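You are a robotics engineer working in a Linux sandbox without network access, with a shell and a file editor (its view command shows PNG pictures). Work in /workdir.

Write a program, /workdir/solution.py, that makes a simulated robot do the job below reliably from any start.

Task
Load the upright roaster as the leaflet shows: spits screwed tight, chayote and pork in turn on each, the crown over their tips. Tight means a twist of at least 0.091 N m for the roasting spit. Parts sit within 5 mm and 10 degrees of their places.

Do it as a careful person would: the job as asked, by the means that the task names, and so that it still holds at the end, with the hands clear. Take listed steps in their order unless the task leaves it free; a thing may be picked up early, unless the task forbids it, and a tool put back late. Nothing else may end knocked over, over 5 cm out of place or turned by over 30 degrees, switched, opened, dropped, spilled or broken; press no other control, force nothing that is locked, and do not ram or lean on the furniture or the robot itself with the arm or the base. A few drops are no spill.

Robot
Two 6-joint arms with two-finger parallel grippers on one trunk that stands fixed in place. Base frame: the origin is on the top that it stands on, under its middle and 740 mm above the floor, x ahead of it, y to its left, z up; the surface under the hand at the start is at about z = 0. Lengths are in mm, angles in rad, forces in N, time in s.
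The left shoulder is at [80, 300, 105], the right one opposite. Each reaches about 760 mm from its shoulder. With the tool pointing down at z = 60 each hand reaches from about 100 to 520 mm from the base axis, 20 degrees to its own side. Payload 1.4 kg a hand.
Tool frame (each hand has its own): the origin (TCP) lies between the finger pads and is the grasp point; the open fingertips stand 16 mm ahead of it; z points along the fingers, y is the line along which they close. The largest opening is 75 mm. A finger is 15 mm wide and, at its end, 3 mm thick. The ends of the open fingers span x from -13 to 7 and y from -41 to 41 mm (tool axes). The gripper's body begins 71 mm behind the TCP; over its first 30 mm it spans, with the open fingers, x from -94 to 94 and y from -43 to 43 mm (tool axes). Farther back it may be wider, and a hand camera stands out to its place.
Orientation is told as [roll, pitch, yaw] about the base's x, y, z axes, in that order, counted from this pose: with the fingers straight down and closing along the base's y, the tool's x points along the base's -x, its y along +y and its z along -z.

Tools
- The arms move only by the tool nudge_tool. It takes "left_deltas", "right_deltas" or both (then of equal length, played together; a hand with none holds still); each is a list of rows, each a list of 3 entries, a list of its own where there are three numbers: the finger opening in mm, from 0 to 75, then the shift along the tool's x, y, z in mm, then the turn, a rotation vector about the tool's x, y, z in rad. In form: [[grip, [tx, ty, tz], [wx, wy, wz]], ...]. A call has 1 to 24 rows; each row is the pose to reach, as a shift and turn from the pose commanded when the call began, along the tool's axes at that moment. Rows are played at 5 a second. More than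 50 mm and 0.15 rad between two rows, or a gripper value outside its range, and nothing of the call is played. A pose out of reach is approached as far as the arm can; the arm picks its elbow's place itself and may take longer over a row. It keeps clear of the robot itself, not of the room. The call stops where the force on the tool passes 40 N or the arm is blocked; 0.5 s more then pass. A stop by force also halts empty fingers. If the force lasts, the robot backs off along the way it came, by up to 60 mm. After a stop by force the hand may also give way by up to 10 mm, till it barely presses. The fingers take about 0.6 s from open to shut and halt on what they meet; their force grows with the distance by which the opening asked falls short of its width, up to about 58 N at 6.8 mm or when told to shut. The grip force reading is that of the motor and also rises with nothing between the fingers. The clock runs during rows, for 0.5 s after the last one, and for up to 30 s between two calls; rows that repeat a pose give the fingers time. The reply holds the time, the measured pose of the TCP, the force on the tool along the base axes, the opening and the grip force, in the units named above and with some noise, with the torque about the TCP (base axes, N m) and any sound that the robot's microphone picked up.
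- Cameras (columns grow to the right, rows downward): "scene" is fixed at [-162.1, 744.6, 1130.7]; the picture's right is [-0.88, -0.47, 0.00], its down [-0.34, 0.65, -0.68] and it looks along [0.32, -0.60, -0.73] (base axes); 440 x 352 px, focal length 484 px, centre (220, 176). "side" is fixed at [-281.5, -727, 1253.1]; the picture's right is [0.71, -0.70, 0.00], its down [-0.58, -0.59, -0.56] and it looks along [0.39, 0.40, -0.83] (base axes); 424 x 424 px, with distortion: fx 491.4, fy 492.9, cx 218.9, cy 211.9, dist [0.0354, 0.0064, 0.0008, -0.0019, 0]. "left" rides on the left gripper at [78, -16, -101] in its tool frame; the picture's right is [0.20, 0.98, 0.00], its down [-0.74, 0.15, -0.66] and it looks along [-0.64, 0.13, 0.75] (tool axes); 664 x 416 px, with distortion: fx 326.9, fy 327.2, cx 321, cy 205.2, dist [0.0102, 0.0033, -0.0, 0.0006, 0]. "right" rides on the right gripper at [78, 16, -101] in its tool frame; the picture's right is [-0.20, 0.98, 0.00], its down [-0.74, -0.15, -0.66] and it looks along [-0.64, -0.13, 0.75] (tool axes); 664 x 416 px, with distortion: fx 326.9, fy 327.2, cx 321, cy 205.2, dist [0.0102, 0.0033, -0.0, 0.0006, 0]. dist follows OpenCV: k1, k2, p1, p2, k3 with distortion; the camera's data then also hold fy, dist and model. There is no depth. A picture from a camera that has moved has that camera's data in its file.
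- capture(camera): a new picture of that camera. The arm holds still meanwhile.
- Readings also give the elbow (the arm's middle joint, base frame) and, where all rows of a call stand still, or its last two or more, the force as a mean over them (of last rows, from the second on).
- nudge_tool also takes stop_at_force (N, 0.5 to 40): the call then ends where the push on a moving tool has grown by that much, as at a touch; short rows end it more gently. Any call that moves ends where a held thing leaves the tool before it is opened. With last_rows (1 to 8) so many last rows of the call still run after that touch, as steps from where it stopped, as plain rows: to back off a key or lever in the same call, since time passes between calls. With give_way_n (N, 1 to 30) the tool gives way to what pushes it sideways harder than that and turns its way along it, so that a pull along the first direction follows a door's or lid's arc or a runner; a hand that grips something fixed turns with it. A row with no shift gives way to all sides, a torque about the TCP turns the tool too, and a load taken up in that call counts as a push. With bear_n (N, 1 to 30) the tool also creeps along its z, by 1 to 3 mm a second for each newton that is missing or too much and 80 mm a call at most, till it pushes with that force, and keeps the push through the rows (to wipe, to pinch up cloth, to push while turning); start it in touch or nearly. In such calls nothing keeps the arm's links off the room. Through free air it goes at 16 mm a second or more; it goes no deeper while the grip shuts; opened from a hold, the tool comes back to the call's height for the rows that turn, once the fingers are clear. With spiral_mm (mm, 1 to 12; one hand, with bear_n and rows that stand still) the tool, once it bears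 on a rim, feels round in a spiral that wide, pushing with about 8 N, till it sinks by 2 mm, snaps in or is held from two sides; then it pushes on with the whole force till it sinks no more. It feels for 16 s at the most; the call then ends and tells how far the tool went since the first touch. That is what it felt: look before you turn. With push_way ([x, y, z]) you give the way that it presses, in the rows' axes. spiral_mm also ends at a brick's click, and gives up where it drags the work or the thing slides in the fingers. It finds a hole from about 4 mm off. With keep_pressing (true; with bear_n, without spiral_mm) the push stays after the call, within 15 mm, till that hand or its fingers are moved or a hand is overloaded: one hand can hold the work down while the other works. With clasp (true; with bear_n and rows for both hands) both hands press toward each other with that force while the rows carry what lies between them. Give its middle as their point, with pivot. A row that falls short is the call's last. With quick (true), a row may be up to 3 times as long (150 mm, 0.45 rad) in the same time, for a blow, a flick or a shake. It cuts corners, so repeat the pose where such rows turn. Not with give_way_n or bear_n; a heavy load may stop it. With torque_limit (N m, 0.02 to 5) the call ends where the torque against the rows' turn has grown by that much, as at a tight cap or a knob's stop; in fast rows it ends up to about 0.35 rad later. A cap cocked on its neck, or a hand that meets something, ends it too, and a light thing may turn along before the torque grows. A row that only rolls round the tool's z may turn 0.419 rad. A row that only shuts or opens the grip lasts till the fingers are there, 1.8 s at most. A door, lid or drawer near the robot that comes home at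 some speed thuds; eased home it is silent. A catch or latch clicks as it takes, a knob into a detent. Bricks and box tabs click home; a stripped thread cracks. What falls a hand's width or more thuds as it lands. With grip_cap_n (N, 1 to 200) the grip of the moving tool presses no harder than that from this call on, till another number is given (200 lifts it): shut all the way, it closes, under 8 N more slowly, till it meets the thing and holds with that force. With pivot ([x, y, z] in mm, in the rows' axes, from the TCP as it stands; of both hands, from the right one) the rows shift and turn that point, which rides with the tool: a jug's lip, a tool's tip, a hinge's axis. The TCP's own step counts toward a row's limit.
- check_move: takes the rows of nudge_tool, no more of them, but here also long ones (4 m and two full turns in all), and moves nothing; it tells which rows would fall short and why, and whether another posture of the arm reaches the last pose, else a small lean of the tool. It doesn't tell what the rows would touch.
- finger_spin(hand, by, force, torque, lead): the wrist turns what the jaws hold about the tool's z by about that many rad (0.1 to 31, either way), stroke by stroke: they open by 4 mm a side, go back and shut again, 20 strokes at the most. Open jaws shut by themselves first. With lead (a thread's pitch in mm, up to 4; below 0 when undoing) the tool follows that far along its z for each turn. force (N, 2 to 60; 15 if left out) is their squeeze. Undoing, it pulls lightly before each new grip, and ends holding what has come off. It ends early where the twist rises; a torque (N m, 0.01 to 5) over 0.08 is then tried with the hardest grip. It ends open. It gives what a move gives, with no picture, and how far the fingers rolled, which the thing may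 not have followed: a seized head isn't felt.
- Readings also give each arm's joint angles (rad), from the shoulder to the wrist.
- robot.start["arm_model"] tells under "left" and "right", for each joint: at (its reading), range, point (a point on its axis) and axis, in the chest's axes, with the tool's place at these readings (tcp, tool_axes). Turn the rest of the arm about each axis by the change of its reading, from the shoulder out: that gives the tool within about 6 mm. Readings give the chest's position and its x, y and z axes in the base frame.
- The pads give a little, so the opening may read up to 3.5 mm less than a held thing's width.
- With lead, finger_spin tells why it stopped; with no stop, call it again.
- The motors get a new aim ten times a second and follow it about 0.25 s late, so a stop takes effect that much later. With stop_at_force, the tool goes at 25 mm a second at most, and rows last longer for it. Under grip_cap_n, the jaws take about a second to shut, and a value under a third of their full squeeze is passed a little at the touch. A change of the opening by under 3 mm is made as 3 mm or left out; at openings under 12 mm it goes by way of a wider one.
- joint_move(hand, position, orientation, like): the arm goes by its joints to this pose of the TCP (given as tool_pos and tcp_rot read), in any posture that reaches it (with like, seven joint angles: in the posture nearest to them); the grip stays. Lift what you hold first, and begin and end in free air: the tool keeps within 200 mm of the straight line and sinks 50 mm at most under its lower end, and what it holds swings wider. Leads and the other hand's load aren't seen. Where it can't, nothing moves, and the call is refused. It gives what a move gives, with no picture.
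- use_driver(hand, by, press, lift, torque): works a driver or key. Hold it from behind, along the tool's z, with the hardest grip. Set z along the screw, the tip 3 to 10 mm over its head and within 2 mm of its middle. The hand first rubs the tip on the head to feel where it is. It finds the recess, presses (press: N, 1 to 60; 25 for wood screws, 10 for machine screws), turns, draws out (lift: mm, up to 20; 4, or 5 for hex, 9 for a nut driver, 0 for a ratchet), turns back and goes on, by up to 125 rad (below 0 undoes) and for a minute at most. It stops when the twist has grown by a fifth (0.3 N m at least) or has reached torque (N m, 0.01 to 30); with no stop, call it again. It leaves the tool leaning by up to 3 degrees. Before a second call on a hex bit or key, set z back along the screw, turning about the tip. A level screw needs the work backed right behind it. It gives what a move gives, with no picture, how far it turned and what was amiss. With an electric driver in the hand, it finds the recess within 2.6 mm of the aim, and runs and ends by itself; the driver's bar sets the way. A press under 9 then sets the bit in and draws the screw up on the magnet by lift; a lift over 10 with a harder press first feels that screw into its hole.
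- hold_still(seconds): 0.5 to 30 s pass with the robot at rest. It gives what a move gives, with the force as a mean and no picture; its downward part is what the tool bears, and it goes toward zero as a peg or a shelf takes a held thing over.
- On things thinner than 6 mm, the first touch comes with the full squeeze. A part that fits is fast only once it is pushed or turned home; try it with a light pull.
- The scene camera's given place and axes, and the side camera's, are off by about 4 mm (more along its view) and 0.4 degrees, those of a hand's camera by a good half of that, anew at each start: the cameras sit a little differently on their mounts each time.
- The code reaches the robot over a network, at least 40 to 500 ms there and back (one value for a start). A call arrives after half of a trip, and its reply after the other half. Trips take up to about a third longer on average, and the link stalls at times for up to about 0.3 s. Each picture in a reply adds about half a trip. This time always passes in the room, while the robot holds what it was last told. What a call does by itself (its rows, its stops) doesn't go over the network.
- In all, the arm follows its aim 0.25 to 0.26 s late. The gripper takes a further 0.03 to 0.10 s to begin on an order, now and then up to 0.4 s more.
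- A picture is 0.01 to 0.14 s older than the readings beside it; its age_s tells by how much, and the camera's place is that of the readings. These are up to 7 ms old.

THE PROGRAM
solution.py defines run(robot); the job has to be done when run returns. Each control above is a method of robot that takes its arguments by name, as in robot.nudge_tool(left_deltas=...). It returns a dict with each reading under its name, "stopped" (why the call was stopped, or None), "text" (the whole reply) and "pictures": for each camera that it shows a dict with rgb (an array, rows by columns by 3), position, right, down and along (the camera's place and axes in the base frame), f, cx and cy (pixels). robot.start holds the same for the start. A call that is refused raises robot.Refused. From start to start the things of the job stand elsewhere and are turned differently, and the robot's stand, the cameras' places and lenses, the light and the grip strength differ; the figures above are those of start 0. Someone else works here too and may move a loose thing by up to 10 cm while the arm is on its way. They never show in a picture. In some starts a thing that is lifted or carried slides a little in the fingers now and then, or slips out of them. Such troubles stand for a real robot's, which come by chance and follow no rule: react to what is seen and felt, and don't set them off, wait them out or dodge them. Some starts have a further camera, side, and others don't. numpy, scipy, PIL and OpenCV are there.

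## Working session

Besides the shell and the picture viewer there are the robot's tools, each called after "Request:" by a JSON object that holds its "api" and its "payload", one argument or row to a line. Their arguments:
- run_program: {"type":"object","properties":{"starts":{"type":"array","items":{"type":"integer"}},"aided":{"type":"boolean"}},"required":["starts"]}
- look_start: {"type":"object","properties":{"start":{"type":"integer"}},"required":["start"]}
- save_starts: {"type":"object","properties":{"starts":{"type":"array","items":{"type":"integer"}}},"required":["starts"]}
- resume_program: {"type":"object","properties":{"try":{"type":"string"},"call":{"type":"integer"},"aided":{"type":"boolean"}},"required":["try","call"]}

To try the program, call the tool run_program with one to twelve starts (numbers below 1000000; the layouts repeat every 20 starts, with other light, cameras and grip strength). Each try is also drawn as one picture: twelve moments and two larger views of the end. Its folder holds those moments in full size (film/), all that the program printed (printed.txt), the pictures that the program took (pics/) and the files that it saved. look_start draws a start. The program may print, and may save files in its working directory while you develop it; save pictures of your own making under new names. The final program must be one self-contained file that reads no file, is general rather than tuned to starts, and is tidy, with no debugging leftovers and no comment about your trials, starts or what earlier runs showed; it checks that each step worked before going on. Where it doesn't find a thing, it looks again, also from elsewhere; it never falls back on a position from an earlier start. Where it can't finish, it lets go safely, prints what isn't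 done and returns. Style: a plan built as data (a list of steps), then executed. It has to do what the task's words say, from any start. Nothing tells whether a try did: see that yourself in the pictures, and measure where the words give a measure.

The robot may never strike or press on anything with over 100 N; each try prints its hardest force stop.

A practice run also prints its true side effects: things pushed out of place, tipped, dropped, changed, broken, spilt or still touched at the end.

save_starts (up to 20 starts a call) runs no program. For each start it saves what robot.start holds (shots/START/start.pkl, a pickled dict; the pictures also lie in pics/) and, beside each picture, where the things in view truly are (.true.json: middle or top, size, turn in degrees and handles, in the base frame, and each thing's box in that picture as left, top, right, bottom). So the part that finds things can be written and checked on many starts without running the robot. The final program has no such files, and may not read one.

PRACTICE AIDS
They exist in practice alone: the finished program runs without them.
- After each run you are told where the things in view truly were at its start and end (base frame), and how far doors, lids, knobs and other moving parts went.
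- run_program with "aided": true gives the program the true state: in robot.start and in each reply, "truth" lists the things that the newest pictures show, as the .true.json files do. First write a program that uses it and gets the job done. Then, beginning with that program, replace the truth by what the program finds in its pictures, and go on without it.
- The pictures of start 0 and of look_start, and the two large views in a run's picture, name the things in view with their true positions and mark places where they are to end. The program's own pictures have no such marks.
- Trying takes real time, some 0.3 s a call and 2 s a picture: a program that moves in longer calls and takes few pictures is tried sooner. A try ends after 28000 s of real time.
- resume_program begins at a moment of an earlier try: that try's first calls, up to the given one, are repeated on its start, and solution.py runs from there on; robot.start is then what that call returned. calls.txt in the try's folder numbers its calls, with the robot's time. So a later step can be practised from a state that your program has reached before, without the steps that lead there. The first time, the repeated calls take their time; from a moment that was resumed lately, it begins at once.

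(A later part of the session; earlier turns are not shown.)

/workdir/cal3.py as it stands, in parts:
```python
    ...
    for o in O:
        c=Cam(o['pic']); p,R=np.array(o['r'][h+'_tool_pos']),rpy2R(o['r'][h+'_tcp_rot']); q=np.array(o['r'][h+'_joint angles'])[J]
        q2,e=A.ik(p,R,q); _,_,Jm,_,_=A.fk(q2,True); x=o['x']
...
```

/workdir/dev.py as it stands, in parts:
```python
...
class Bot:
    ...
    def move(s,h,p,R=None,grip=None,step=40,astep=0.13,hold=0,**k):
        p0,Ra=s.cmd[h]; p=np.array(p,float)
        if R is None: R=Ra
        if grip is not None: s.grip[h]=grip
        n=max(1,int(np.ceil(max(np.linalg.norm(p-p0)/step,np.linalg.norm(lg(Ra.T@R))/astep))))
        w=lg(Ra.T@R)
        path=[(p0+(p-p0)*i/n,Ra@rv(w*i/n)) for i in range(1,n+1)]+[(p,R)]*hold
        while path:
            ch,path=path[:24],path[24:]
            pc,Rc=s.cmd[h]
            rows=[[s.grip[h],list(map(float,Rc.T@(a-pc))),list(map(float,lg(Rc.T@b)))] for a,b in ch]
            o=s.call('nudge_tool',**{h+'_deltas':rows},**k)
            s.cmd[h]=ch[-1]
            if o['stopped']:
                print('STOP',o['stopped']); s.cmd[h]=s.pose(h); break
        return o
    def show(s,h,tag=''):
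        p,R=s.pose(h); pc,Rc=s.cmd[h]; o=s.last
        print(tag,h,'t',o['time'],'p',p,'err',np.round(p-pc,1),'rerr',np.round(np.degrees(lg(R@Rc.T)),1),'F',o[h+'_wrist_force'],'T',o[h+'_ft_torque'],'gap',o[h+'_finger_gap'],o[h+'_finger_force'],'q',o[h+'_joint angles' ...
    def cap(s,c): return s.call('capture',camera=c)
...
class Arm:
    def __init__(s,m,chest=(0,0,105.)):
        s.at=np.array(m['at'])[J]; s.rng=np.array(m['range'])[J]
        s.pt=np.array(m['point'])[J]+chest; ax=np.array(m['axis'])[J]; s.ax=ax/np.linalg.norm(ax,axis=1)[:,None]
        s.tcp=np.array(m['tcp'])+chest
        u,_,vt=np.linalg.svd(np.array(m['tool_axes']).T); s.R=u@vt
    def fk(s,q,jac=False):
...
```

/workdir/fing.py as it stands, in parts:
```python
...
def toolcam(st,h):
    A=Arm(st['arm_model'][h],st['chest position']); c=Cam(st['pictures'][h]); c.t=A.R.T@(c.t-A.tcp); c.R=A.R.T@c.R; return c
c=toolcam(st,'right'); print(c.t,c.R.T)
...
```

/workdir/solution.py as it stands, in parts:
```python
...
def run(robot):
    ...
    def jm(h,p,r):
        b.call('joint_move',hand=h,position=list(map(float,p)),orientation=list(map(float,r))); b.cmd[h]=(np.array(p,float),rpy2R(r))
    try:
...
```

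```bash
cd /workdir
mkdir -p src; cat > src/a_base.py <<'E'
"""Load the upright roaster: three spits, four layers of rounds, the crown."""
import cv2
import numpy as np
from scipy import ndimage
from scipy.optimize import least_squares

# ---------------------------------------------------------------- the parts (mm)
FOOT_R, RIM_Z, FLOOR_Z = 98.0, 22.0, 5.0
STUD_CIRCLE, STUD_H = 52.0, 11.0
NUT_R, NUT_H, ROD_R, SPIT_L = 14.0, 22.0, 3.0, 112.0
ROUND_R, ROUND_H, HOLE_R = 20.0, 17.0, 5.0
BOARD_Z = 10.0

# ---------------------------------------------------------------- the robot
HANDS = ("left", "right")
JOINTS = [0, 1, 3, 4, 5, 6]
TIP_Z = 16.0
DOWN = np.diag([-1.0, 1.0, -1.0])
X, Y, Z = np.eye(3)
DEG = np.pi / 180


class Trouble(Exception):
    """A step did not work this time."""


# ---------------------------------------------------------------- geometry
def norm(v):
    return np.linalg.norm(v, axis=-1)


def unit(v):
    v = np.asarray(v, float)
    return v / np.maximum(norm(v), 1e-12)[..., None]


def skew(v):
    m = np.zeros(v.shape + (3,))
    m[..., 2, 1], m[..., 0, 2], m[..., 1, 0] = v[..., 0], v[..., 1], v[..., 2]
    return m - np.swapaxes(m, -1, -2)


def rot(v):
    """Rotation matrices of rotation vectors."""
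    v = np.asarray(v, float)
    a = norm(v)[..., None, None]
    k = skew(unit(v))
    return np.eye(3) + np.sin(a) * k + (1 - np.cos(a)) * (k @ k)


def rotvec(m):
    """Rotation vectors of rotation matrices."""
    v = np.stack([m[..., 2, 1] - m[..., 1, 2], m[..., 0, 2] - m[..., 2, 0], m[..., 1, 0] - m[..., 0, 1]], -1)
    return unit(v) * np.arctan2(norm(v), np.trace(m, axis1=-2, axis2=-1) - 1)[..., None]


def turn_onto(a, b):
    """The least rotation that takes direction a to direction b."""
    c = np.cross(unit(a), unit(b))
    return rot(unit(c) * np.arctan2(norm(c), np.dot(unit(a), unit(b))))


def orthonormal(m):
    u, _, vt = np.linalg.svd(m)
    return u @ vt


def wrap(a, period=2 * np.pi):
    return (a + period / 2) % period - period / 2


def heading(a):
    a = np.asarray(a, float)
    return np.stack([np.cos(a), np.sin(a), 0 * a], -1)


def bearing(v):
    return np.arctan2(v[..., 1], v[..., 0])


def at_height(p, z):
    return np.array([p[0], p[1], z], float)


def apart(a, b):
    """Distance seen from above."""
    return norm(np.asarray(a)[..., :2] - np.asarray(b)[..., :2])


def circle(centre, radius, axis=Z, n=48):
    return centre + radius * heading(np.arange(n) * 2 * np.pi / n) @ turn_onto(Z, axis).T


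def tool_axes(yaw, pitch=0.0, lean=0.0):
    """Fingers down, heading along yaw, swung forward by pitch and to the left by lean."""
    yaw, pitch, lean = (np.asarray(a, float)[..., None] for a in np.broadcast_arrays(yaw, pitch, lean))
    return rot(yaw * Z) @ rot(-pitch * Y) @ rot(lean * X) @ DOWN


E
cat > src/b_view.py <<'E'
# ---------------------------------------------------------------- pictures
class View:
    """A picture with its lens and its camera's place; colours are balanced on the grey table."""

    def __init__(self, picture):
        self.raw = picture["rgb"].astype(np.float32)
        self.pos = np.array(picture["position"], float)
        self.axes = orthonormal(np.array([picture[k] for k in ("right", "down", "along")], float).T)
        self.focal = np.array([picture["f"], picture.get("fy") or picture["f"]], float)
        self.centre = np.array([picture["cx"], picture["cy"]], float)
        dist = picture.get("dist")
        self.dist = np.zeros(5) if dist is None else np.array(dist, float)
        self.free = np.ones(self.raw.shape[:2], np.uint8)
        self.balance(np.ones(3))

    def balance(self, gain):
        self.rgb = self.raw * np.float32(gain)
        self.grey = self.rgb.mean(2)
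        r, g, b = np.moveaxis(np.log(cv2.GaussianBlur(self.rgb, (0, 0), 0.8) + 8), 2, 0)
        self.red, self.blue = r - g, b - g

    def distort(self, n):
        k1, k2, p1, p2, k3 = self.dist
        x, y = n[..., 0], n[..., 1]
        r = np.minimum(x * x + y * y, 3.0)
        g = 1 + r * (k1 + r * (k2 + r * k3))
        return np.stack([x * g + 2 * p1 * x * y + p2 * (r + 2 * x * x),
                         y * g + 2 * p2 * x * y + p1 * (r + 2 * y * y)], -1)

    def pixel(self, local):
        """Pixels of points given in the camera's own axes."""
        n = np.clip(local[..., :2] / np.maximum(local[..., 2:], 1e-3), -9, 9)
        return self.distort(n) * self.focal + self.centre

    def project(self, points):
        return self.pixel((np.asarray(points, float) - self.pos) @ self.axes)

    def ray(self, uv):
        d = n = (np.asarray(uv, float) - self.centre) / self.focal
        for _ in range(4):
            n = n + d - self.distort(n)
        return unit(np.concatenate([n, np.ones(n.shape[:-1] + (1,))], -1)) @ self.axes.T

    def on_plane(self, uv, z):
        d = self.ray(uv)
        return self.pos + d * ((z - self.pos[2]) / np.minimum(d[..., 2:], -1e-3))

    def scale(self, point):
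        """Pixels to the millimetre at a point."""
        return self.focal[0] / max((np.asarray(point) - self.pos) @ self.axes[:, 2], 1.0)

    def sample(self, image, uv):
        uv = np.asarray(uv, np.float32)
        flat = uv.reshape(1, -1, 2) if uv.ndim != 3 else uv
        if flat.size == 0:
            return np.zeros(uv.shape[:-1] + image.shape[2:], image.dtype)
        out = cv2.remap(image, flat, None, cv2.INTER_LINEAR, borderMode=cv2.BORDER_REPLICATE)
        return out.reshape(uv.shape[:-1] + image.shape[2:])

    def shows(self, uv, margin=2):
        """Which pixels lie in the picture and clear of the fingers."""
        size = np.array(self.grey.shape[::-1])
        return np.all((uv >= margin) & (uv <= size - 1 - margin), -1) & (self.sample(self.free, uv) > 0)

    def edges(self, image, uv, normals, reach, least):
        """The strongest fall of an image along each normal: its pixel, and whether there is one."""
        s = np.arange(-reach - 2, reach + 2.01, 0.5)
        side = normals[:, ::-1] * [1, -1]
        line = uv[:, None] + normals[:, None] * s[:, None]
        profile = sum(self.sample(image, line + k * side[:, None]) for k in (-1, 0, 1)) / 3
        fall = -2 * ndimage.gaussian_filter1d(profile, 1.5, axis=1, order=1)
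        k = 4 + np.argmax(fall[:, 4:-4] * (1 - 0.4 * (s[4:-4] / reach) ** 2), 1)
        a, b, c = (fall[np.arange(len(k)), k + i] for i in (-1, 0, 1))
        shift = np.clip(0.5 * (a - c) / np.minimum(a - 2 * b + c, -1e-9), -1, 1)
        found = uv + normals * (s[k] + 0.5 * shift)[:, None]
        return found, (b > least) & (b >= np.maximum(a, c)) & self.shows(found) & self.shows(uv)


def outward(uv):
    """Unit normals of a closed convex outline."""
    t = np.roll(uv, -1, 0) - np.roll(uv, 1, 0)
    n = unit(t[:, ::-1] * [1, -1])
    return n if np.sum(n * (uv - uv.mean(0))) > 0 else -n


def blobs(mask, least):
    """The connected patches of a mask, largest first."""
    count, labels, stats, _ = cv2.connectedComponentsWithStats(mask.astype(np.uint8))
    order = 1 + np.argsort(-stats[1:count, cv2.CC_STAT_AREA])
    return [labels == i for i in order if stats[i, cv2.CC_STAT_AREA] >= least]


def opened(mask, size=3):
    return cv2.morphologyEx(mask.astype(np.uint8), cv2.MORPH_OPEN, np.ones((size, size), np.uint8)) > 0


def centroid(mask):
    return np.argwhere(mask).mean(0)[::-1]


def outline(mask):
    contours, _ = cv2.findContours(mask.astype(np.uint8), cv2.RETR_EXTERNAL, cv2.CHAIN_APPROX_NONE)
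    return max(contours, key=len)[:, 0].astype(float)


def robust_fit(residuals, x, steps, prior, mean=None, soft=0.7, rounds=6):
    """Gauss-Newton with Cauchy weights and a Gaussian prior; gives the fit, its residuals and information."""
    x, prior = np.array(x, float), 1 / np.asarray(prior, float) ** 2
    mean = np.zeros(len(x)) if mean is None else mean
    for _ in range(rounds):
        r = residuals(x)
        jac = np.stack([(residuals(x + d) - r) / s for d, s in zip(np.diag(steps), steps)], -1)
        weighted = jac.T / (1 + (r / soft) ** 2)
        x -= np.linalg.solve(weighted @ jac + np.diag(prior), weighted @ r + prior * (x - mean))
    return x, residuals(x), weighted @ jac


E
cat > src/c_arm.py <<'E'
# ---------------------------------------------------------------- the arms
class Chain:
    """An arm's kinematics; all methods take whole batches of postures."""

    def __init__(self, model, chest, chest_axes):
        self.at, self.range = np.array(model["at"])[JOINTS], np.array(model["range"])[JOINTS]
        self.points = np.array(model["point"])[JOINTS] @ chest_axes + chest
        self.axes = unit(np.array(model["axis"])[JOINTS] @ chest_axes)
        self.tcp = np.array(model["tcp"]) @ chest_axes + chest
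        self.tool = orthonormal((np.array(model["tool_axes"]) @ chest_axes).T)
        self.base = self.points[0]

    def links(self, q):
        """TCP, tool axes, and each joint's axis and point."""
        q = np.asarray(q, float)
        turns = rot(self.axes * (q - self.at)[..., None])
        m, t = np.broadcast_to(np.eye(3), q.shape[:-1] + (3, 3)), np.zeros(q.shape[:-1] + (3,))
        axes, points = [], []
        for i in range(6):
            axes.append(m @ self.axes[i])
            points.append(m @ self.points[i] + t)
            m = m @ turns[..., i, :, :]
            t = points[-1] - m @ self.points[i]
        return m @ self.tcp + t, m @ self.tool, np.stack(axes, -2), np.stack(points, -2)

    def pose(self, q):
        return self.links(q)[:2]

    def guess(self, p, axes):
        wrist = p + axes @ (self.tool.T @ (self.points[5] - self.tcp))
        swing = bearing(wrist - self.base)
        q = np.tile([0.0, 0.3, 1.5, 1.0, np.pi / 2, 0.0], swing.shape + (1,))
        q[..., 0] = self.at[0] + self.axes[0, 2] * (swing - bearing(self.points[5] - self.base))
        closing = np.einsum("...ij,...i->...j", rot(swing[..., None] * Z), axes[..., 1])
        q[..., 5] = self.axes[5, 2] * wrap(bearing(closing) - np.pi / 2)
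        return q

    def solve(self, p, axes, q=None):
        """Postures for tool poses, and how far each stays from its joints' ends (below 0: out of reach)."""
        shape = np.broadcast_shapes(np.shape(p)[:-1], np.shape(axes)[:-2])
        p, axes = np.broadcast_to(p, shape + (3,)), np.broadcast_to(axes, shape + (3, 3))
        q = self.guess(p, axes) if q is None else np.broadcast_to(q, shape + (6,))
        for _ in range(25):
            tcp, now, a, o = self.links(q)
            error = np.concatenate([p - tcp, 200 * rotvec(axes @ np.swapaxes(now, -1, -2))], -1)
            if np.all(norm(error) < 0.01):
                break
            jt = np.concatenate([np.cross(a, tcp[..., None, :] - o), 200 * a], -1)
            step = np.linalg.solve(jt @ np.swapaxes(jt, -1, -2) + 20 * np.eye(6), jt @ error[..., None])[..., 0]
            q = q + step / np.maximum(1, np.abs(step).max(-1, keepdims=True) / 0.5)
        return q, np.where(norm(error) < 0.3, self.room(q), -1.0)

    def room(self, q):
        slack = np.minimum(q - self.range[:, 0], self.range[:, 1] - q)
        slack[..., 2] -= 0.2
        return slack.min(-1)


class Arm:
    """One arm. Its postures and poses are the true ones: the readings plus the calibrated joint offsets."""

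    LAG = np.array([0.08, 0.15, 0.15, 0.4, 0.45, 0.45]) * DEG
    SHAKE = np.outer([0, 0, -0.8, -0.8, 0.6, 0.6, -0.3, 0], [0.3, 0.3, 0.3, 1, 1, 1]) * DEG

    def __init__(self, link, name):
        self.link, self.name = link, name
        self.side = 1 if name == "left" else -1
        start = link.reading
        self.chain = Chain(start["arm_model"][name], np.array(start["chest position"]), np.array(start["chest axes"]))
        first = View(start["pictures"][name])
        self.mount = self.chain.tool.T @ (first.pos - self.chain.tcp), self.chain.tool.T @ first.axes
        self.lens = first
        self.offset, self.mount_shift, self.mount_turn, self.gain = np.zeros(6), np.zeros(3), np.zeros(3), np.ones(3)
        self.aim, self.opening = self.read_q(), self.gap

    def read(self, key):
        return np.array(self.link.reading[f"{self.name}_{key}"], float)

    def read_q(self):
        roll, pitch, yaw = self.read("tcp_rot")
        axes = rot(yaw * Z) @ rot(pitch * Y) @ rot(roll * X) @ DOWN
        return self.chain.solve(self.read("tool_pos"), axes, self.read("joint angles")[JOINTS])[0]

    q = property(lambda self: self.read_q() + self.offset)
    gap = property(lambda self: float(self.read("finger_gap")))
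    force = property(lambda self: self.read("wrist_force"))

    def pose(self):
        return self.chain.pose(self.q)

    def solve(self, p, axes, near=None):
        q, room = self.chain.solve(p, axes, near)
        return q, np.where(room > -1, self.chain.room(q - self.offset), -1.0)

    def posture(self, p, axes):
        q, room = self.solve(p, axes, self.q)
        if np.min(room) < 0.004:
            raise Trouble(f"the {self.name} hand doesn't reach there")
        return q

    def camera(self, p, axes):
        """The hand camera's place and axes for a tool pose."""
        return p + axes @ (self.mount[0] + self.mount_shift), axes @ self.mount[1] @ rot(self.mount_turn)

    def place(self, view):
        """Put a picture of this hand where the calibration says that it was taken."""
        view.tool = self.chain.pose(view.read_q + self.offset)
        view.pos, view.axes = self.camera(*view.tool)

    def look(self):
        view = View(self.link.picture(self.name))
        axes = view.axes @ self.mount[1].T
        view.read_q = self.chain.solve(view.pos - axes @ self.mount[0], axes, self.read_q())[0]
        view.gap = self.gap
        self.place(view)
        view.balance(self.gain)
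        view.free = self.finger_mask(view, view.gap)
        return view

    def finger_mask(self, view, gap):
        """1 where the camera sees past its own gripper."""
        free = np.ones(view.grey.shape, np.uint8)
        pos, axes = self.camera(np.zeros(3), np.eye(3))
        parts = [np.array([[8, -62, -66], [8, 62, -66], [-60, 62, -66], [-60, -62, -66], [8, -62, -110], [8, 62, -110]], float)]
        for side in (-1, 1):
            for part in FINGER:
                parts.append((np.array(part, float) + [0, gap / 2, 0]) * [1, side, 1])
        for part in parts:
            cv2.fillConvexPoly(free, cv2.convexHull(np.int32(np.round(view.pixel((part - pos) @ axes)))), 0)
        return cv2.erode(free, np.ones((7, 7), np.uint8))

    def rows(self, postures):
        p0, axes0 = self.chain.pose(self.aim)
        p, axes = self.chain.pose(postures)
        return [[float(self.opening), a.tolist(), b.tolist()] for a, b in zip((p - p0) @ axes0, rotvec(axes0.T @ axes))]

    def play(self, postures, **options):
        """Send true postures as rows. Gives what ended the move early: None, "touch", "lost" or "blocked"."""
        lo, hi = self.chain.range.T
        postures = np.clip(np.array(postures) - self.offset, lo + 0.003, hi - 0.003)
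        for first in range(0, len(postures), 24):
            part = postures[first:first + 24]
            reply = self.link.call("nudge_tool", **{self.name + "_deltas": self.rows(part)}, **options)
            why = str(reply["stopped"] or "")
            if why or "out of reach" in reply["text"]:
                self.aim = self.read_q()
                return "lost" if "left the tool" in why else "touch" if "as was asked" in why else "blocked"
            self.aim = part[-1]
        return None

    def spaced(self, postures, step):
        """Fill in postures so that no row is too long."""
        out = [self.aim + self.offset]
        for q in postures:
            (p0, p1), (a0, a1) = self.chain.pose(np.array([out[-1], q]))
            swing = np.abs(q - out[-1])
            n = max(norm(p1 - p0) / step, norm(rotvec(a0.T @ a1)) / 0.11, swing.max() / 0.11, 1)
            while True:
                line = np.linspace(out[-1], q, int(np.ceil(n)) + 1)
                p, axes = self.chain.pose(line)
                if norm(np.diff(p, axis=0)).max() < 48 and norm(rotvec(np.swapaxes(axes[:-1], 1, 2) @ axes[1:])).max() < 0.145:
                    break
                n += 1
            out.extend(line[1:])
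        return out[1:]

    def follow(self, postures, step=35.0, **options):
        return self.play(self.spaced(postures, step), **options)

    def settle(self, q, within=0.8):
        """Come to rest on a posture: a dying shake takes the joints' friction out."""
        goal, goal_axes = self.chain.pose(q)
        for _ in range(3):
            ended = self.follow(q + self.SHAKE)
            if ended:
                return ended
            p, axes = self.pose()
            if norm(p - goal) < within and norm(rotvec(axes.T @ goal_axes)) < 0.5 * DEG:
                break
            self.aim = self.read_q()
        return None

    def line(self, p, axes=None, step=8.0, rest=1, **options):
        """Move the TCP straight, each joint's aim leading by what its friction holds back."""
        q0 = self.q
        p0, axes0 = self.chain.pose(q0)
        turn = np.zeros(3) if axes is None else rotvec(axes0.T @ axes)
        n = int(np.ceil(max(norm(p - p0) / step, norm(turn) / 0.08, 1)))
        t = np.arange(1, n + 1)[:, None] / n
        path = self.posture(p0 + t * (p - p0), axes0 @ rot(t * turn))
        path = path + self.LAG * np.tanh(np.diff(path, axis=0, prepend=q0[None]) / (0.03 * DEG))
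        return self.follow(list(path) + [path[-1]] * rest, step=45.0, **options)

    def grip(self, opening, newtons=200):
        """Open or shut the fingers where they stand; gives the gap."""
        self.opening = opening
        rows = [self.aim + self.offset] * (2 if opening > self.gap else 6)
        self.play(rows, grip_cap_n=newtons)
        return self.gap


FINGER = ([[7, 0, 17], [7, 3.5, 17], [-4, 0, 17], [-4, 3.5, 17], [8, 0, -16], [8, 7, -16], [-18, 0, -16], [-18, 7, -16]],
          [[8, 0, -16], [8, 7, -16], [-18, 0, -16], [-18, 7, -16], [9, 2, -72], [9, 26, -72], [9, 25, -54], [-50, 2, -72], [-50, 25, -60]])


class Link:
    """The robot, with its newest readings."""

    def __init__(self, robot):
        self.robot, self.reading = robot, dict(robot.start)

    def call(self, control, **arguments):
        try:
            reply = getattr(self.robot, control)(**arguments)
        except self.robot.Refused as refusal:
            raise Trouble(f"{control} was refused: {refusal}") from None
        self.reading.update({k: v for k, v in reply.items() if k != "pictures"})
        return reply

    def picture(self, camera):
        return self.call("capture", camera=camera)["pictures"][camera]


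E
cat > src/d_foot.py <<'E'
# ---------------------------------------------------------------- the foot
class Foot:
    def __init__(self, centre, yaw=None):
        self.centre, self.yaw = at_height(centre, 0), yaw

    def studs(self, z=0.0):
        return self.centre + STUD_CIRCLE * heading(self.yaw + np.arange(3) * 120 * DEG) + z * Z


def find_foot(view):
    """The middle of the blue dish, from the circle that its outline makes on the table; or None."""
    best, most = None, 0.3
    for patch in blobs(opened(view.blue - view.red > 0.45), 150)[:4]:
        uv = outline(patch)
        points = view.on_plane(uv, RIM_Z - 2)[:, :2]
        normals = unit(np.roll(points, -4, 0) - np.roll(points, 4, 0))[:, ::-1] * [1, -1]
        points, normals = points[view.shows(uv, 3)], normals[view.shows(uv, 3)]
        for centre in np.concatenate([points + FOOT_R * normals, points - FOOT_R * normals])[::max(1, len(points) // 60)]:
            if not (120 < centre[0] < 540 and abs(centre[1]) < 560):
                continue
            near = points[np.abs(norm(points - centre) - FOOT_R) < 14]
            for _ in range(6):
                centre = centre + 1.5 * np.mean(near - centre - FOOT_R * unit(near - centre), 0)
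            near = points[np.abs(norm(points - centre) - FOOT_R) < 8]
            arc = len(np.unique(np.floor(bearing(near - centre) / (10 * DEG)))) / 36
            inside = view.project(circle(at_height(centre, 10), 70))
            inside = inside[view.shows(inside)]
            if arc > most and len(inside) and np.mean(view.sample(np.float32(patch), inside)) > 0.3:
                best, most = at_height(centre, 0), arc
    return best


def stud_pixels(view, centre):
    """Middles of the small bright patches on the dish's floor."""
    floor = np.zeros(view.grey.shape, np.uint8)
    cv2.fillConvexPoly(floor, np.int32(view.project(circle(at_height(centre, FLOOR_Z + 5), STUD_CIRCLE + 17))), 1)
    floor = (floor > 0) & (view.free > 0)
    if floor.sum() < 200:
        return np.zeros((0, 2))
    blueness = view.blue - view.red
    whole = view.scale(centre) ** 2 * 6 * STUD_H
    found = []
    for patch in blobs(floor & (blueness < 0.5 * np.median(blueness[floor])), 0.25 * whole):
        uv = centroid(patch)
        if patch.sum() < 2.5 * whole and view.shows(outline(patch), 3).all() and floor[cv2.dilate(np.uint8(patch), np.ones((3, 3))) > 0].all():
            if abs(apart(view.on_plane(uv, FLOOR_Z + STUD_H / 2), centre) - STUD_CIRCLE) < 8:
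                found.append(uv)
    return np.reshape(found, (-1, 2))


def sight_foot(view, centre, yaw=None, bare=True, prior=(2.5 * DEG, 12.0)):
    """Fit the dish to a picture, tilt and height left free.

    Gives (origin, axes, information) of the dish in the picture's frame, or None.
    """
    origin = at_height(centre, 0)
    ring = heading(np.arange(120) * 3 * DEG)
    sigma = np.array([prior[0], prior[0], 10.0, 30.0, 30.0, prior[1]])
    x, studs, model = np.zeros(6), np.zeros((0, 2)), np.zeros((0, 3))

    def pixels(points, x):
        return view.project(origin + x[3:] + points @ rot(x[:3]).T)

    rim = FOOT_R * ring + RIM_Z * Z
    sight = unit(origin + rim - view.pos)
    skyline = np.sum(sight * ring, 1) > 0.6 * sight[:, 2]
    blueness = view.blue - view.red
    for reach in (12 * view.scale(origin), 6.0, 2.5):
        uv = pixels(rim, x)
        normals = outward(uv)
        found, good = view.edges(blueness if reach > 3 else -view.grey, uv, normals, max(reach, 2.5), 0.06 if reach > 3 else 3)
        good &= skyline & (view.sample(blueness, found - 2.5 * normals) > 0.35) & (view.sample(blueness, found + 4 * normals) < 0.35)
        if good.sum() < 25:
            return None
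        if bare and reach < 3:
            studs = stud_pixels(view, origin + x[3:])
            angles = bearing(view.on_plane(studs, FLOOR_Z + STUD_H / 2 + x[5]) - origin - x[3:])
            if len(studs):
                seen = np.angle(np.exp(3j * angles).sum()) / 3
                yaw = seen if yaw is None else yaw + wrap(seen - yaw, 120 * DEG)
                keep = np.abs(wrap(angles - yaw, 120 * DEG)) < 8 * DEG
                studs, angles = studs[keep], angles[keep]
                model = STUD_CIRCLE * heading(angles - wrap(angles - yaw, 120 * DEG)) + (FLOOR_Z + STUD_H / 2) * Z

        def residuals(x):
            across = np.sum((pixels(rim[good], x) - found[good]) * normals[good], 1)
            return np.concatenate([across, (pixels(model, x) - studs).ravel()])

        x, r, information = robust_fit(residuals, x, [1e-4] * 3 + [0.02] * 3, sigma, soft=max(0.6, reach / 5))
    if np.sum(np.abs(r[:good.sum()]) < 1) < max(22, 0.6 * good.sum()):
        return None
    return dict(origin=origin + x[3:], axes=rot(x[:3]) @ rot((yaw or 0) * Z), information=information, studs=len(studs),
                rim=int(good.sum()), spread=float(np.median(np.abs(r))))


def table_gain(view, centre):
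    """Colour gains that make the table round the dish grey."""
    uv = view.project(np.concatenate([circle(at_height(centre, 0), FOOT_R + d, n=90) for d in (18, 26, 34)]))
    colours = view.sample(view.raw, uv[view.shows(uv)])
    colours = colours[(colours.max(1) < 240) & (colours.min(1) > 50)]
    if len(colours) < 20:
        return None
    tint = np.log(colours / colours.mean(1, keepdims=True))
    warmth = tint[:, 0] - tint[:, 2]
    plain = (warmth > -0.3) & (warmth < np.percentile(warmth[warmth > -0.3], 25) + 0.08) if np.any(warmth > -0.3) else warmth < 9
    return np.exp(-np.median(tint[plain], 0))


def fingertip_pixels(arm, views):
    """Where the two open fingertips show, from the brightest that each pixel was in several pictures."""
    bright = np.max([v.grey / np.median(v.grey[v.free > 0]) for v in views], 0).astype(np.float32)
    pos, axes = arm.camera(np.zeros(3), np.eye(3))
    tips, found = np.array([[6.3, side * (views[0].gap / 2 + 1.7), TIP_Z] for side in (-1, 1)]), []
    for u, v in np.int32(views[0].pixel((tips - pos) @ axes)):
        window = cv2.resize(bright[v - 25:v + 35, u - 30:u + 30], None, fx=4, fy=4, interpolation=cv2.INTER_CUBIC)
        dark = window < 0.5 * (np.percentile(window[:60], 30) + np.percentile(window[160:], 8))
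        patches = [p for p in blobs(opened(dark, 5), 800) if p[-1].any()]
        if not patches:
            return tips[:0], np.zeros((0, 2))
        rows, columns = np.nonzero(patches[0])
        top = rows <= rows.min() + 8
        found.append([(columns[top].mean() + 0.5) / 4 - 0.5 + u - 30, rows.min() / 4 - 0.5 + v - 25])
    return tips, np.array(found)


def calibrate(arm, sightings, foot):
    """Find the joints' offsets and the camera's seat from several sightings of the dish, and the dish with them."""
    play = np.array([0.15, 0.1, 0.1, 0.15, 0.2, 0.6]) * DEG
    tips, tip_pixels = fingertip_pixels(arm, [view for view, _ in sightings])
    q = np.array([view.read_q for view, _ in sightings])
    local, whiten = [], []
    for view, s in sightings:
        local.append((view.axes.T @ (s["origin"] - view.pos), view.axes.T @ s["axes"]))
        _, _, axes, points = arm.chain.links(view.read_q + arm.offset)
        jac = np.concatenate([axes, np.cross(axes, s["origin"] - points)], 1).T * play
        spread = np.linalg.inv(s["information"] + np.diag([1, 1, 1e-3, 1e-4, 1e-4, 1e-4])) * 0.7 ** 2
        whiten.append(np.linalg.inv(np.linalg.cholesky(spread + jac @ jac.T + np.diag([1e-6] * 3 + [0.1] * 3))))
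    origins, frames = (np.array(a) for a in zip(*local))
    sigma = np.array([1.5 * DEG] * 5 + [2.5 * DEG] + [1.4] * 3 + [0.2 * DEG] * 3 + [15.0, 15.0, 1.0])
    mean = np.concatenate([np.zeros(12), foot.centre[:2], [bearing(sightings[0][1]["axes"][:, 0])]])

    def residuals(x):
        arm.offset, arm.mount_shift, arm.mount_turn = x[:6], x[6:9], x[9:12]
        pos, axes = arm.camera(*arm.chain.pose(q + x[:6]))
        turns = rotvec(axes @ frames @ rot(-x[14] * Z))
        errors = np.concatenate([turns, pos + np.einsum("nij,nj->ni", axes, origins) - at_height(x[12:14], 0)], 1)
        pos, axes = arm.camera(np.zeros(3), np.eye(3))
        seat = (arm.lens.pixel((tips - pos) @ axes) - tip_pixels).ravel() / 0.5
        return np.concatenate([np.einsum("nij,nj->ni", whiten, errors).ravel(), seat])

    x = mean
    for soft in (100.0, 3.0):
        x, r, _ = robust_fit(residuals, x, sigma / 500, sigma, mean, soft=soft)
    return Foot(x[12:14], x[14]), float(np.sqrt(np.mean(np.minimum(r ** 2, 25))))


E
cat > build.py <<'E'
import glob,sys
src=''.join(open(f).read() for f in sorted(glob.glob('/workdir/src/*.py'))).rstrip()+'\n'
open('/workdir/lib.py','w').write(src)
if 'final' in sys.argv: open('/workdir/solution.py','w').write(src)
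E
python3 build.py; cat > t1.py <<'E'
import pickle,sys,time
from lib import *
np.set_printoptions(precision=2,suppress=True,linewidth=170)
class Fake:
    Refused=KeyError
    def __init__(s,st): s.start=st
    def capture(s,camera): return s.o
def views(run,h,L=None):
    L=L or pickle.load(open(f'runs/{run}/log.pkl','rb')); rb=Fake(L[0][2]); link=Link(rb); arm=Arm(link,h); V=[]
    for n,k,o in L[1:]:
        if n=='capture':
            if k['camera']==h: rb.o=o; V.append(arm.look())
        elif 'left_tool_pos' in o: link.reading.update(o)
    return arm,V,L[0][2]
if __name__=='__main__':
  for run in ('003_start5','003_start4','003_start11'):
    for h in HANDS:
        arm,V,st=views(run,h); t=time.time()
        cs=[find_foot(v) for v in V]; print('time',(time.time()-t)/len(V))
        G=[table_gain(v,c) for v,c in zip(V,cs) if c is not None]; G=np.array([g for g in G if g is not None]); arm.gain=np.median(G,0)
        S=[];yaw=None
        for v,c in zip(V,cs):
            if c is None: continue
            v.balance(arm.gain); s=sight_foot(v,c,yaw)
            if s and s['studs']>=2: S.append((v,s)); yaw=bearing(s['axes'][:,0])
        f0=[t for t in st['truth'] if t['name']=='roaster foot'][0]['centre']
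        print(run,h,'found',sum(c is not None for c in cs),len(S),len(V),'gain',arm.gain,G.std(0),'spread',np.mean([s['spread'] for v,s in S]))
        o0=arm.offset.copy()
        for sub in (S,S[::2],S[1::2]):
            arm.offset=o0*0; arm.mount_shift=np.zeros(3); arm.mount_turn=np.zeros(3)
            f,rms=calibrate(arm,sub,Foot(f0)); print('  ',len(sub),arm.offset/DEG,arm.mount_shift,arm.mount_turn/DEG,f.centre[:2]-f0[:2],'%.1f %.2f'%(f.yaw/DEG,rms))
  v=V[3]; im=v.rgb.copy(); im[v.free==0]*=[1,2,1]; cv2.imwrite('v/a.png',im[...,::-1])
E
python3 t1.py
```

```text
time 0.17573158494357405
003_start5 left found 16 5 29 gain [0.91 1.01 1.1 ] [0.08 0.01 0.09] spread 0.10434727683325314
   5 [-0.32  0.35 -0.35  0.73 -1.46  0.45] [-1.61  1.17  1.86] [0.03 0.08 0.02] [ 1.68 -4.28] -0.4 1.83
   3 [-0.35  0.17  0.12  0.49 -1.41  0.  ] [-1.64  1.15  1.92] [0.04 0.1  0.02] [ 1.27 -3.55] -0.9 1.49
   2 [-0.22  0.97 -0.99  0.61 -1.47  2.2 ] [-0.15  0.28 -0.26] [ 0.03 -0.04 -0.01] [ 2.88 -8.46] 1.4 1.53
time 0.11291535147305193
003_start5 right found 29 9 29 gain [1.   0.99 1.01] [0.01 0.   0.01] spread 0.10225005890150395
   9 [ 0.19 -0.48  0.31 -2.01 -0.22  0.2 ] [ 2.74 -0.67  0.54] [-0.27 -0.08  0.03] [9.12 0.31] -0.4 0.91
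   5 [ 0.36 -0.64  0.59 -2.51  0.04 -0.21] [ 2.3  -0.81  0.25] [-0.05 -0.06  0.02] [10.47  1.77] 0.1 0.83
   4 [ 0.17 -0.35  0.07 -1.67 -0.34 -0.12] [ 2.64 -0.63  0.09] [-0.14 -0.06  0.08] [ 6.8  -0.03] 0.0 0.85
time 0.10482986219998064
003_start4 left found 29 23 29 gain [0.96 1.01 1.03] [0.01 0.   0.01] spread 0.11443625156205957
   23 [-0.29  0.5  -0.23 -0.34  0.22  0.77] [0.21 1.15 2.44] [-0.45  0.05  0.09] [ 4.15 -0.17] 0.2 1.84
   12 [-0.06  0.31  0.26 -0.63  0.19  0.79] [0.3  1.36 2.1 ] [-0.43  0.06  0.  ] [ 1.71 -0.83] -0.0 2.10
   11 [ 0.01  0.51 -0.26 -0.43  0.26  0.55] [0.13 1.18 1.96] [-0.3   0.1   0.06] [ 3.94 -1.55] -0.0 1.42
time 0.12075475988716915
003_start4 right found 26 9 29 gain [0.98 1.   1.02] [0.02 0.   0.02] spread 0.0826960667123307
   9 [ 0.03 -0.68  1.67 -0.89 -1.81 -0.34] [ 0.01 -1.82 -0.92] [-0.26 -0.11 -0.02] [-4.3   3.77] 1.7 1.85
   5 [-0.12 -0.63  1.73 -1.09 -1.83 -0.38] [-0.29 -1.92 -1.07] [-0.14 -0.1  -0.06] [-2.87  3.79] 2.6 1.86
   4 [-0.12 -0.27  0.81 -0.52 -1.7  -0.35] [-0.27 -1.9  -0.75] [-0.2  -0.08 -0.01] [-1.98  4.26] 1.0 1.48
time 0.12963455298851276
003_start11 left found 27 2 29 gain [0.96 1.   1.05] [0.05 0.01 0.06] spread 0.17320522699219687
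   2 [-0.15  1.31  0.64 -0.63 -1.1  -0.13] [-2.26  1.37  3.3 ] [-0.02 -0.01  0.07] [-0.8  -2.16] 2.8 1.74
   1 [-0.23  1.38  0.68 -0.51 -1.1   0.09] [0.   0.09 0.22] [ 0.01 -0.01 -0.02] [-3.25 -0.62] 0.3 0.11
   1 [-0.18  2.01  0.8  -1.54 -1.05 -1.02] [0.06 0.17 0.43] [-0.   -0.02 -0.02] [-0.77 -2.76] 3.1 0.33
time 0.11770347069049704
003_start11 right found 28 7 29 gain [0.97 1.01 1.02] [0.04 0.01 0.05] spread 0.08948443595248788
   7 [-0.06  1.29 -1.02 -0.06 -0.97 -5.76] [-3.04  0.24  5.31] [-0.27  0.32  0.03] [2.95 0.45] 0.4 2.04
   4 [ 0.14  0.81 -0.47 -0.83 -0.77 -2.84] [-2.91  0.68  5.05] [-0.29  0.23 -0.03] [8.15 0.78] -1.7 1.24
   3 [ 0.15  0.19  0.19 -0.38 -0.97 -5.73] [-3.62  0.48  5.28] [-0.05  0.19 -0.06] [ 0.93 -2.48] -3.1 2.47[ WARN:0@35.183] global loadsave.cpp:1063 imwrite_ Unsupported depth image for selected encoder is fallbacked to CV_8U.
```

View /workdir/v/a.png

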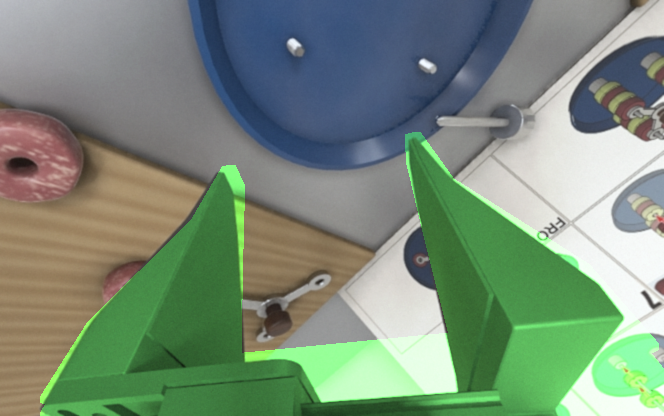

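```bash
cd /workdir; cat > t2.py <<'E'
from t1 import *
for run,h in (('003_start5','left'),('003_start11','left'),('003_start11','right')):
    arm,V,st=views(run,h); f0=np.array([t for t in st['truth'] if t['name']=='roaster foot'][0]['centre'])
    F=[];T=[];B=[]
    for v in V:
        m=cv2.erode(1-v.free,np.ones((25,25),np.uint8))>0; m[340:]=0; c=np.median(v.raw[m],0); F.append([np.log(c[0]/c[2]),c.mean()])
        g=table_gain(v,f0); T.append(np.log(g[2]/g[0]) if g is not None else np.nan)
        B.append(np.percentile(v.blue-v.red,96))
    print(run,h,'\nfinger',np.array(F)[:16,0],'\ntable',np.array(T)[:16],'\nblue',np.array(B)[:16],'\nlum',np.array(F)[:16,1].round())
ims=[]
for v in V[:12]:
    c=find_foot(v); im=v.rgb.copy()
    if c is not None:
        s=sight_foot(v,c)
        for p in v.project(circle(at_height(c,RIM_Z),98)): cv2.circle(im,tuple(np.int32(p)),2,(255,255,0),-1)
        for p in stud_pixels(v,c): cv2.circle(im,tuple(np.int32(p)),9,(255,0,0),2)
        cv2.putText(im,str(s and (s['studs'],s['rim'])),(10,400),0,1,(255,0,0),2)
    ims.append(cv2.resize(im,None,fx=.6,fy=.6,interpolation=cv2.INTER_AREA))
cv2.imwrite('v/a.png',np.uint8(np.clip(np.vstack([np.hstack(ims[i:i+4]) for i in (0,4,8)]),0,255))[...,::-1])
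E
python3 t2.py
```

```text
003_start5 left 
finger [0.28 0.22 0.18 0.18 0.23 0.31 0.28 0.28 0.29 0.31 0.22 0.22 0.22 0.24 0.28 0.3 ] 
table [-0.17 -0.17 -0.19 -0.18 -0.19  0.17 -0.16 -0.16 -0.24 -0.25 -0.17 -0.21 -0.25 -0.2  -0.25 -0.26] 
blue [0.46 0.5  0.54 0.54 0.59 0.44 0.49 0.5  0.49 0.47 0.55 0.55 0.58 0.45 0.49 0.49] 
lum [53. 76. 78. 76. 75. 49. 50. 50. 63. 52. 82. 76. 74. 53. 47. 50.]
003_start11 left 
finger [0.17 0.13 0.09 0.09 0.14 0.18 0.18 0.18 0.18 0.22 0.13 0.13 0.15 0.19 0.18 0.19] 
table [-0.26  0.11 -0.23 -0.23 -0.16  0.1  -0.27  0.04  0.08  0.06  0.1   0.1   0.09  0.06  0.05  0.05] 
blue [0.55 0.58 0.63 0.63 0.66 0.54 0.58 0.6  0.58 0.56 0.64 0.63 0.67 0.55 0.58 0.58] 
lum [55. 91. 87. 86. 79. 66. 55. 50. 62. 55. 75. 78. 76. 53. 50. 58.]
003_start11 right 
finger [0.14 0.05 0.06 0.06 0.04 0.04 0.1  0.09 0.08 0.13 0.06 0.05 0.   0.07 0.07 0.09] 
table [0.01 0.06 0.06 0.06 0.06 0.06 0.02 0.01 0.04 0.   0.06 0.06 0.06 0.06 0.03 0.02] 
blue [0.51 0.53 0.6  0.6  0.6  0.64 0.46 0.46 0.48 0.54 0.54 0.54 0.66 0.52 0.66 0.66] 
lum [44. 79. 68. 69. 78. 77. 52. 56. 53. 48. 89. 86. 20. 75. 58. 57.]
```

View /workdir/v/a.png

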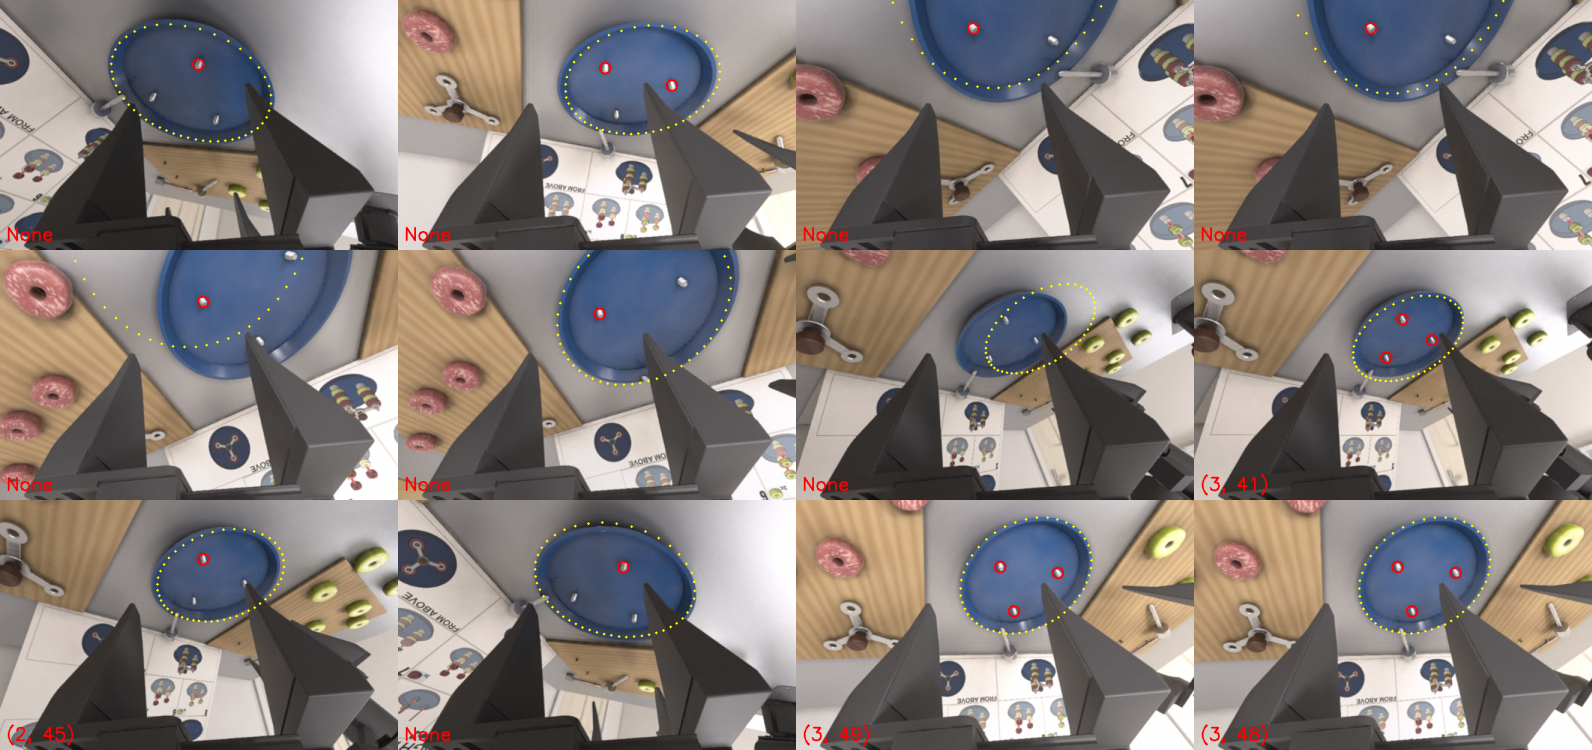

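```bash
cd /workdir; python3 - <<'E'
import re
s=open('src/d_foot.py').read()
s=s.replace("view.blue - view.red > 0.45","view.blue - view.red > BLUE")
s=s.replace("class Foot:","BLUE = 0.22\n\n\nclass Foot:")
s=s.replace("0.06 if reach > 3 else 3)","0.035 if reach > 3 else 3)")
s=s.replace("normals) > 0.35) & (view.sample(blueness, found + 4 * normals) < 0.35)","normals) > BLUE) & (view.sample(blueness, found + 4 * normals) < BLUE)")
s=s.replace("(12 * view.scale(origin), 6.0, 2.5)","(14 * view.scale(origin) + 3, 8.0, 4.0, 2.5)")
s=s.replace("np.median(blueness[floor])), 0.25","np.percentile(blueness[floor], 20)), 0.2")
a=s.index("def table_gain"); b=s.index("def fingertip_pixels")
s=s[:a]+'''def table_gain(view, centre):
    """Colour gains that make the table round the dish grey."""
    uv = view.project(np.concatenate([circle(at_height(centre, 0), FOOT_R + d, n=90) for d in (18, 26, 34)]))
    uv = uv[view.shows(uv)]
    plain = np.abs(view.sample(view.blue - view.red, uv)) < 0.16
    return neutral_gain(view.sample(view.raw, uv[plain])) if plain.sum() > 30 else view.gain


'''+s[b:]
open('src/d_foot.py','w').write(s)
s=open('src/b_view.py').read()
s=s.replace("def __init__(self, picture):","def __init__(self, picture, gain=None):")
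s=s.replace("self.balance(np.ones(3))","self.balance(neutral_gain(self.raw[::4, ::4].reshape(-1, 3)) if gain is None else gain)")
s=s.replace("        self.rgb = self.raw *","        self.gain = gain\n        self.rgb = self.raw *")
s=s.replace("def outward(",'''def neutral_gain(colours):
    """Gains that turn the commonest faint tint into grey."""
    colours = colours[(colours.max(1) < 245) & (colours.min(1) > 30)]
    tint = np.log(colours / colours.mean(1, keepdims=True))
    warmth = tint[:, 0] - tint[:, 2]
    levels = np.arange(-0.25, 0.4, 0.02)
    near = np.abs(warmth - levels[:, None]) < 0.06
    return np.exp(-np.median(tint[near[np.argmax(near.sum(1))]], 0)) if near.any() else np.ones(3)


def outward(''')
open('src/b_view.py','w').write(s)
s=open('src/c_arm.py').read()
s=s.replace("View(self.link.picture(self.name))","View(self.link.picture(self.name), self.gain)").replace("        view.balance(self.gain)\n","")
s=s.replace("self.offset, self.mount_shift, self.mount_turn, self.gain = np.zeros(6), np.zeros(3), np.zeros(3), np.ones(3)","self.offset, self.mount_shift, self.mount_turn, self.gain = np.zeros(6), np.zeros(3), np.zeros(3), None")
open('src/c_arm.py','w').write(s)
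s=open('src/d_foot.py').read().replace("[1.4] * 3","[2.0] * 3");open('src/d_foot.py','w').write(s)
E
python3 build.py; python3 t1.py 2>&1 | grep -v time
```

```text
003_start5 left found 29 11 29 gain [0.91 1.01 1.1 ] [0.01 0.   0.01] spread 0.09867683329702358
   11 [-0.08 -0.58  1.28  0.   -1.58  1.33] [-0.37  0.88  1.74] [-0.31 -0.02  0.12] [-3.33 -4.25] 0.7 1.84
   6 [-0.02 -0.65  1.69 -0.52 -1.29  1.66] [-0.05  0.24  0.23] [-0.2   0.02 -0.08] [-2.   -3.54] 1.4 2.07
   5 [-0.26 -0.3   0.8   0.29 -1.58  0.86] [-0.62  0.82  1.67] [-0.2   0.02  0.04] [-2.45 -4.16] 0.3 1.31
003_start5 right found 29 9 29 gain [1.   0.99 1.01] [0.01 0.   0.01] spread 0.08768516573059652
   9 [ 0.23 -0.16  0.72 -2.87  0.26 -1.5 ] [ 2.28 -0.97  0.52] [-0.09 -0.02  0.07] [ 8.59 -0.73] 1.9 1.41
   5 [ 0.18  0.47  0.08 -2.93  0.13 -2.11] [ 2.29 -1.    0.4 ] [-0.06 -0.01  0.06] [9.87 1.34] 3.0 1.69
   4 [ 0.39 -0.57  1.19 -2.79  0.45 -0.54] [ 2.49 -0.73 -0.01] [-0.06 -0.04  0.07] [ 7.33 -2.02] 0.8 0.73
003_start4 left found 29 23 29 gain [0.96 1.01 1.04] [0.01 0.   0.01] spread 0.10361029574942682
   23 [-0.86  0.7  -0.27 -0.52  0.2   0.47] [0.44 0.95 2.01] [-0.43  0.21  0.01] [ 11.14 -15.3 ] 15.2 3.68
   12 [-0.57 -0.63  0.46  0.08  0.21  0.75] [0.33 1.03 2.57] [-0.53  0.2   0.02] [ 6.96 -6.86] 23.8 3.60
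   11 [-0.87 -0.01  1.12 -1.23  0.19  0.06] [0.27 1.31 1.5 ] [-0.21  0.06  0.02] [  2.33 -15.87] -0.1 3.48
003_start4 right found 29 13 29 gain [0.98 1.   1.02] [0.01 0.   0.01] spread 0.12861929913953998
   13 [-0.4   1.09 -0.82 -0.2  -1.55  1.18] [ 0.41 -1.69 -0.85] [-0.41 -0.12 -0.06] [4.19 6.15] 0.7 2.02
   7 [-0.09  2.11 -2.41  0.57 -2.01 -0.59] [ 0.32 -1.61 -0.56] [-0.46 -0.13 -0.07] [ 2.87 11.65] 2.3 1.76
   6 [-0.46  0.11  0.73 -0.84 -1.25  2.11] [-0.17 -1.83 -0.83] [-0.21 -0.12 -0.06] [3.05 2.29] 0.3 1.86
003_start11 left found 29 1 29 gain [0.95 1.   1.06] [0.01 0.   0.01] spread 0.1526743161942461
   1 [-0.34  0.8   0.58  0.27 -1.29  0.82] [-0.03  0.1   0.1 ] [ 0.01 -0.01 -0.02] [-3.91 -2.16] -44.9 0.20
   1 [-0.34  0.8   0.58  0.27 -1.29  0.82] [-0.03  0.1   0.1 ] [ 0.01 -0.01 -0.02] [-3.91 -2.16] -44.9 0.20
Traceback (most recent call last):
  File "/workdir/t1.py", line 31, in <module>
    f,rms=calibrate(arm,sub,Foot(f0)); print('  ',len(sub),arm.offset/DEG,arm.mount_shift,arm.mount_turn/DEG,f.centre[:2]-f0[:2],'%.1f %.2f'%(f.yaw/DEG,rms))
          ~~~~~~~~~^^^^^^^^^^^^^^^^^^
  File "/workdir/lib.py", line 576, in calibrate
    tips, tip_pixels = fingertip_pixels(arm, [view for view, _ in sightings])
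                       ~~~~~~~~~~~~~~~~^^^^^^^^^^^^^^^^^^^^^^^^^^^^^^^^^^^^^^
  File "/workdir/lib.py", line 558, in fingertip_pixels
    bright = np.max([v.grey / np.median(v.grey[v.free > 0]) for v in views], 0).astype(np.float32)
             ~~~~~~^^^^^^^^^^^^^^^^^^^^^^^^^^^^^^^^^^^^^^^^^^^^^^^^^^^^^^^^^^^^
ValueError: zero-size array to reduction operation maximum which has no identity
```

```bash
cd /workdir; cat > t2.py <<'E'
from t1 import *
arm,V,st=views('003_start11','left')
ims=[]
for v in V[:6]:
    c=find_foot(v); im=v.rgb.copy(); s=sight_foot(v,c)
    im2=np.repeat(((v.blue-v.red)*250+80)[...,None],3,2)
    for p in v.project(circle(at_height(c,RIM_Z),98)): cv2.circle(im,tuple(np.int32(p)),2,(255,255,0),-1)
    if s:
        for p in v.project(s['origin']+circle(at_height([0,0],RIM_Z),98)@s['axes'].T): cv2.circle(im,tuple(np.int32(p)),2,(255,0,0),-1)
    for p in stud_pixels(v,c): cv2.circle(im,tuple(np.int32(p)),9,(255,0,0),2)
    cv2.putText(im,str(s and (s['studs'],s['rim'])),(10,280),0,1,(255,0,0),2)
    ims+=[im[:300,50:550],im2[:300,50:550]]
cv2.imwrite('v/a.png',np.uint8(np.clip(np.vstack([np.hstack(ims[i:i+4]) for i in (0,4,8)]),0,255))[...,::-1])
E
python3 t2.py
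```

```text
(no output)
```

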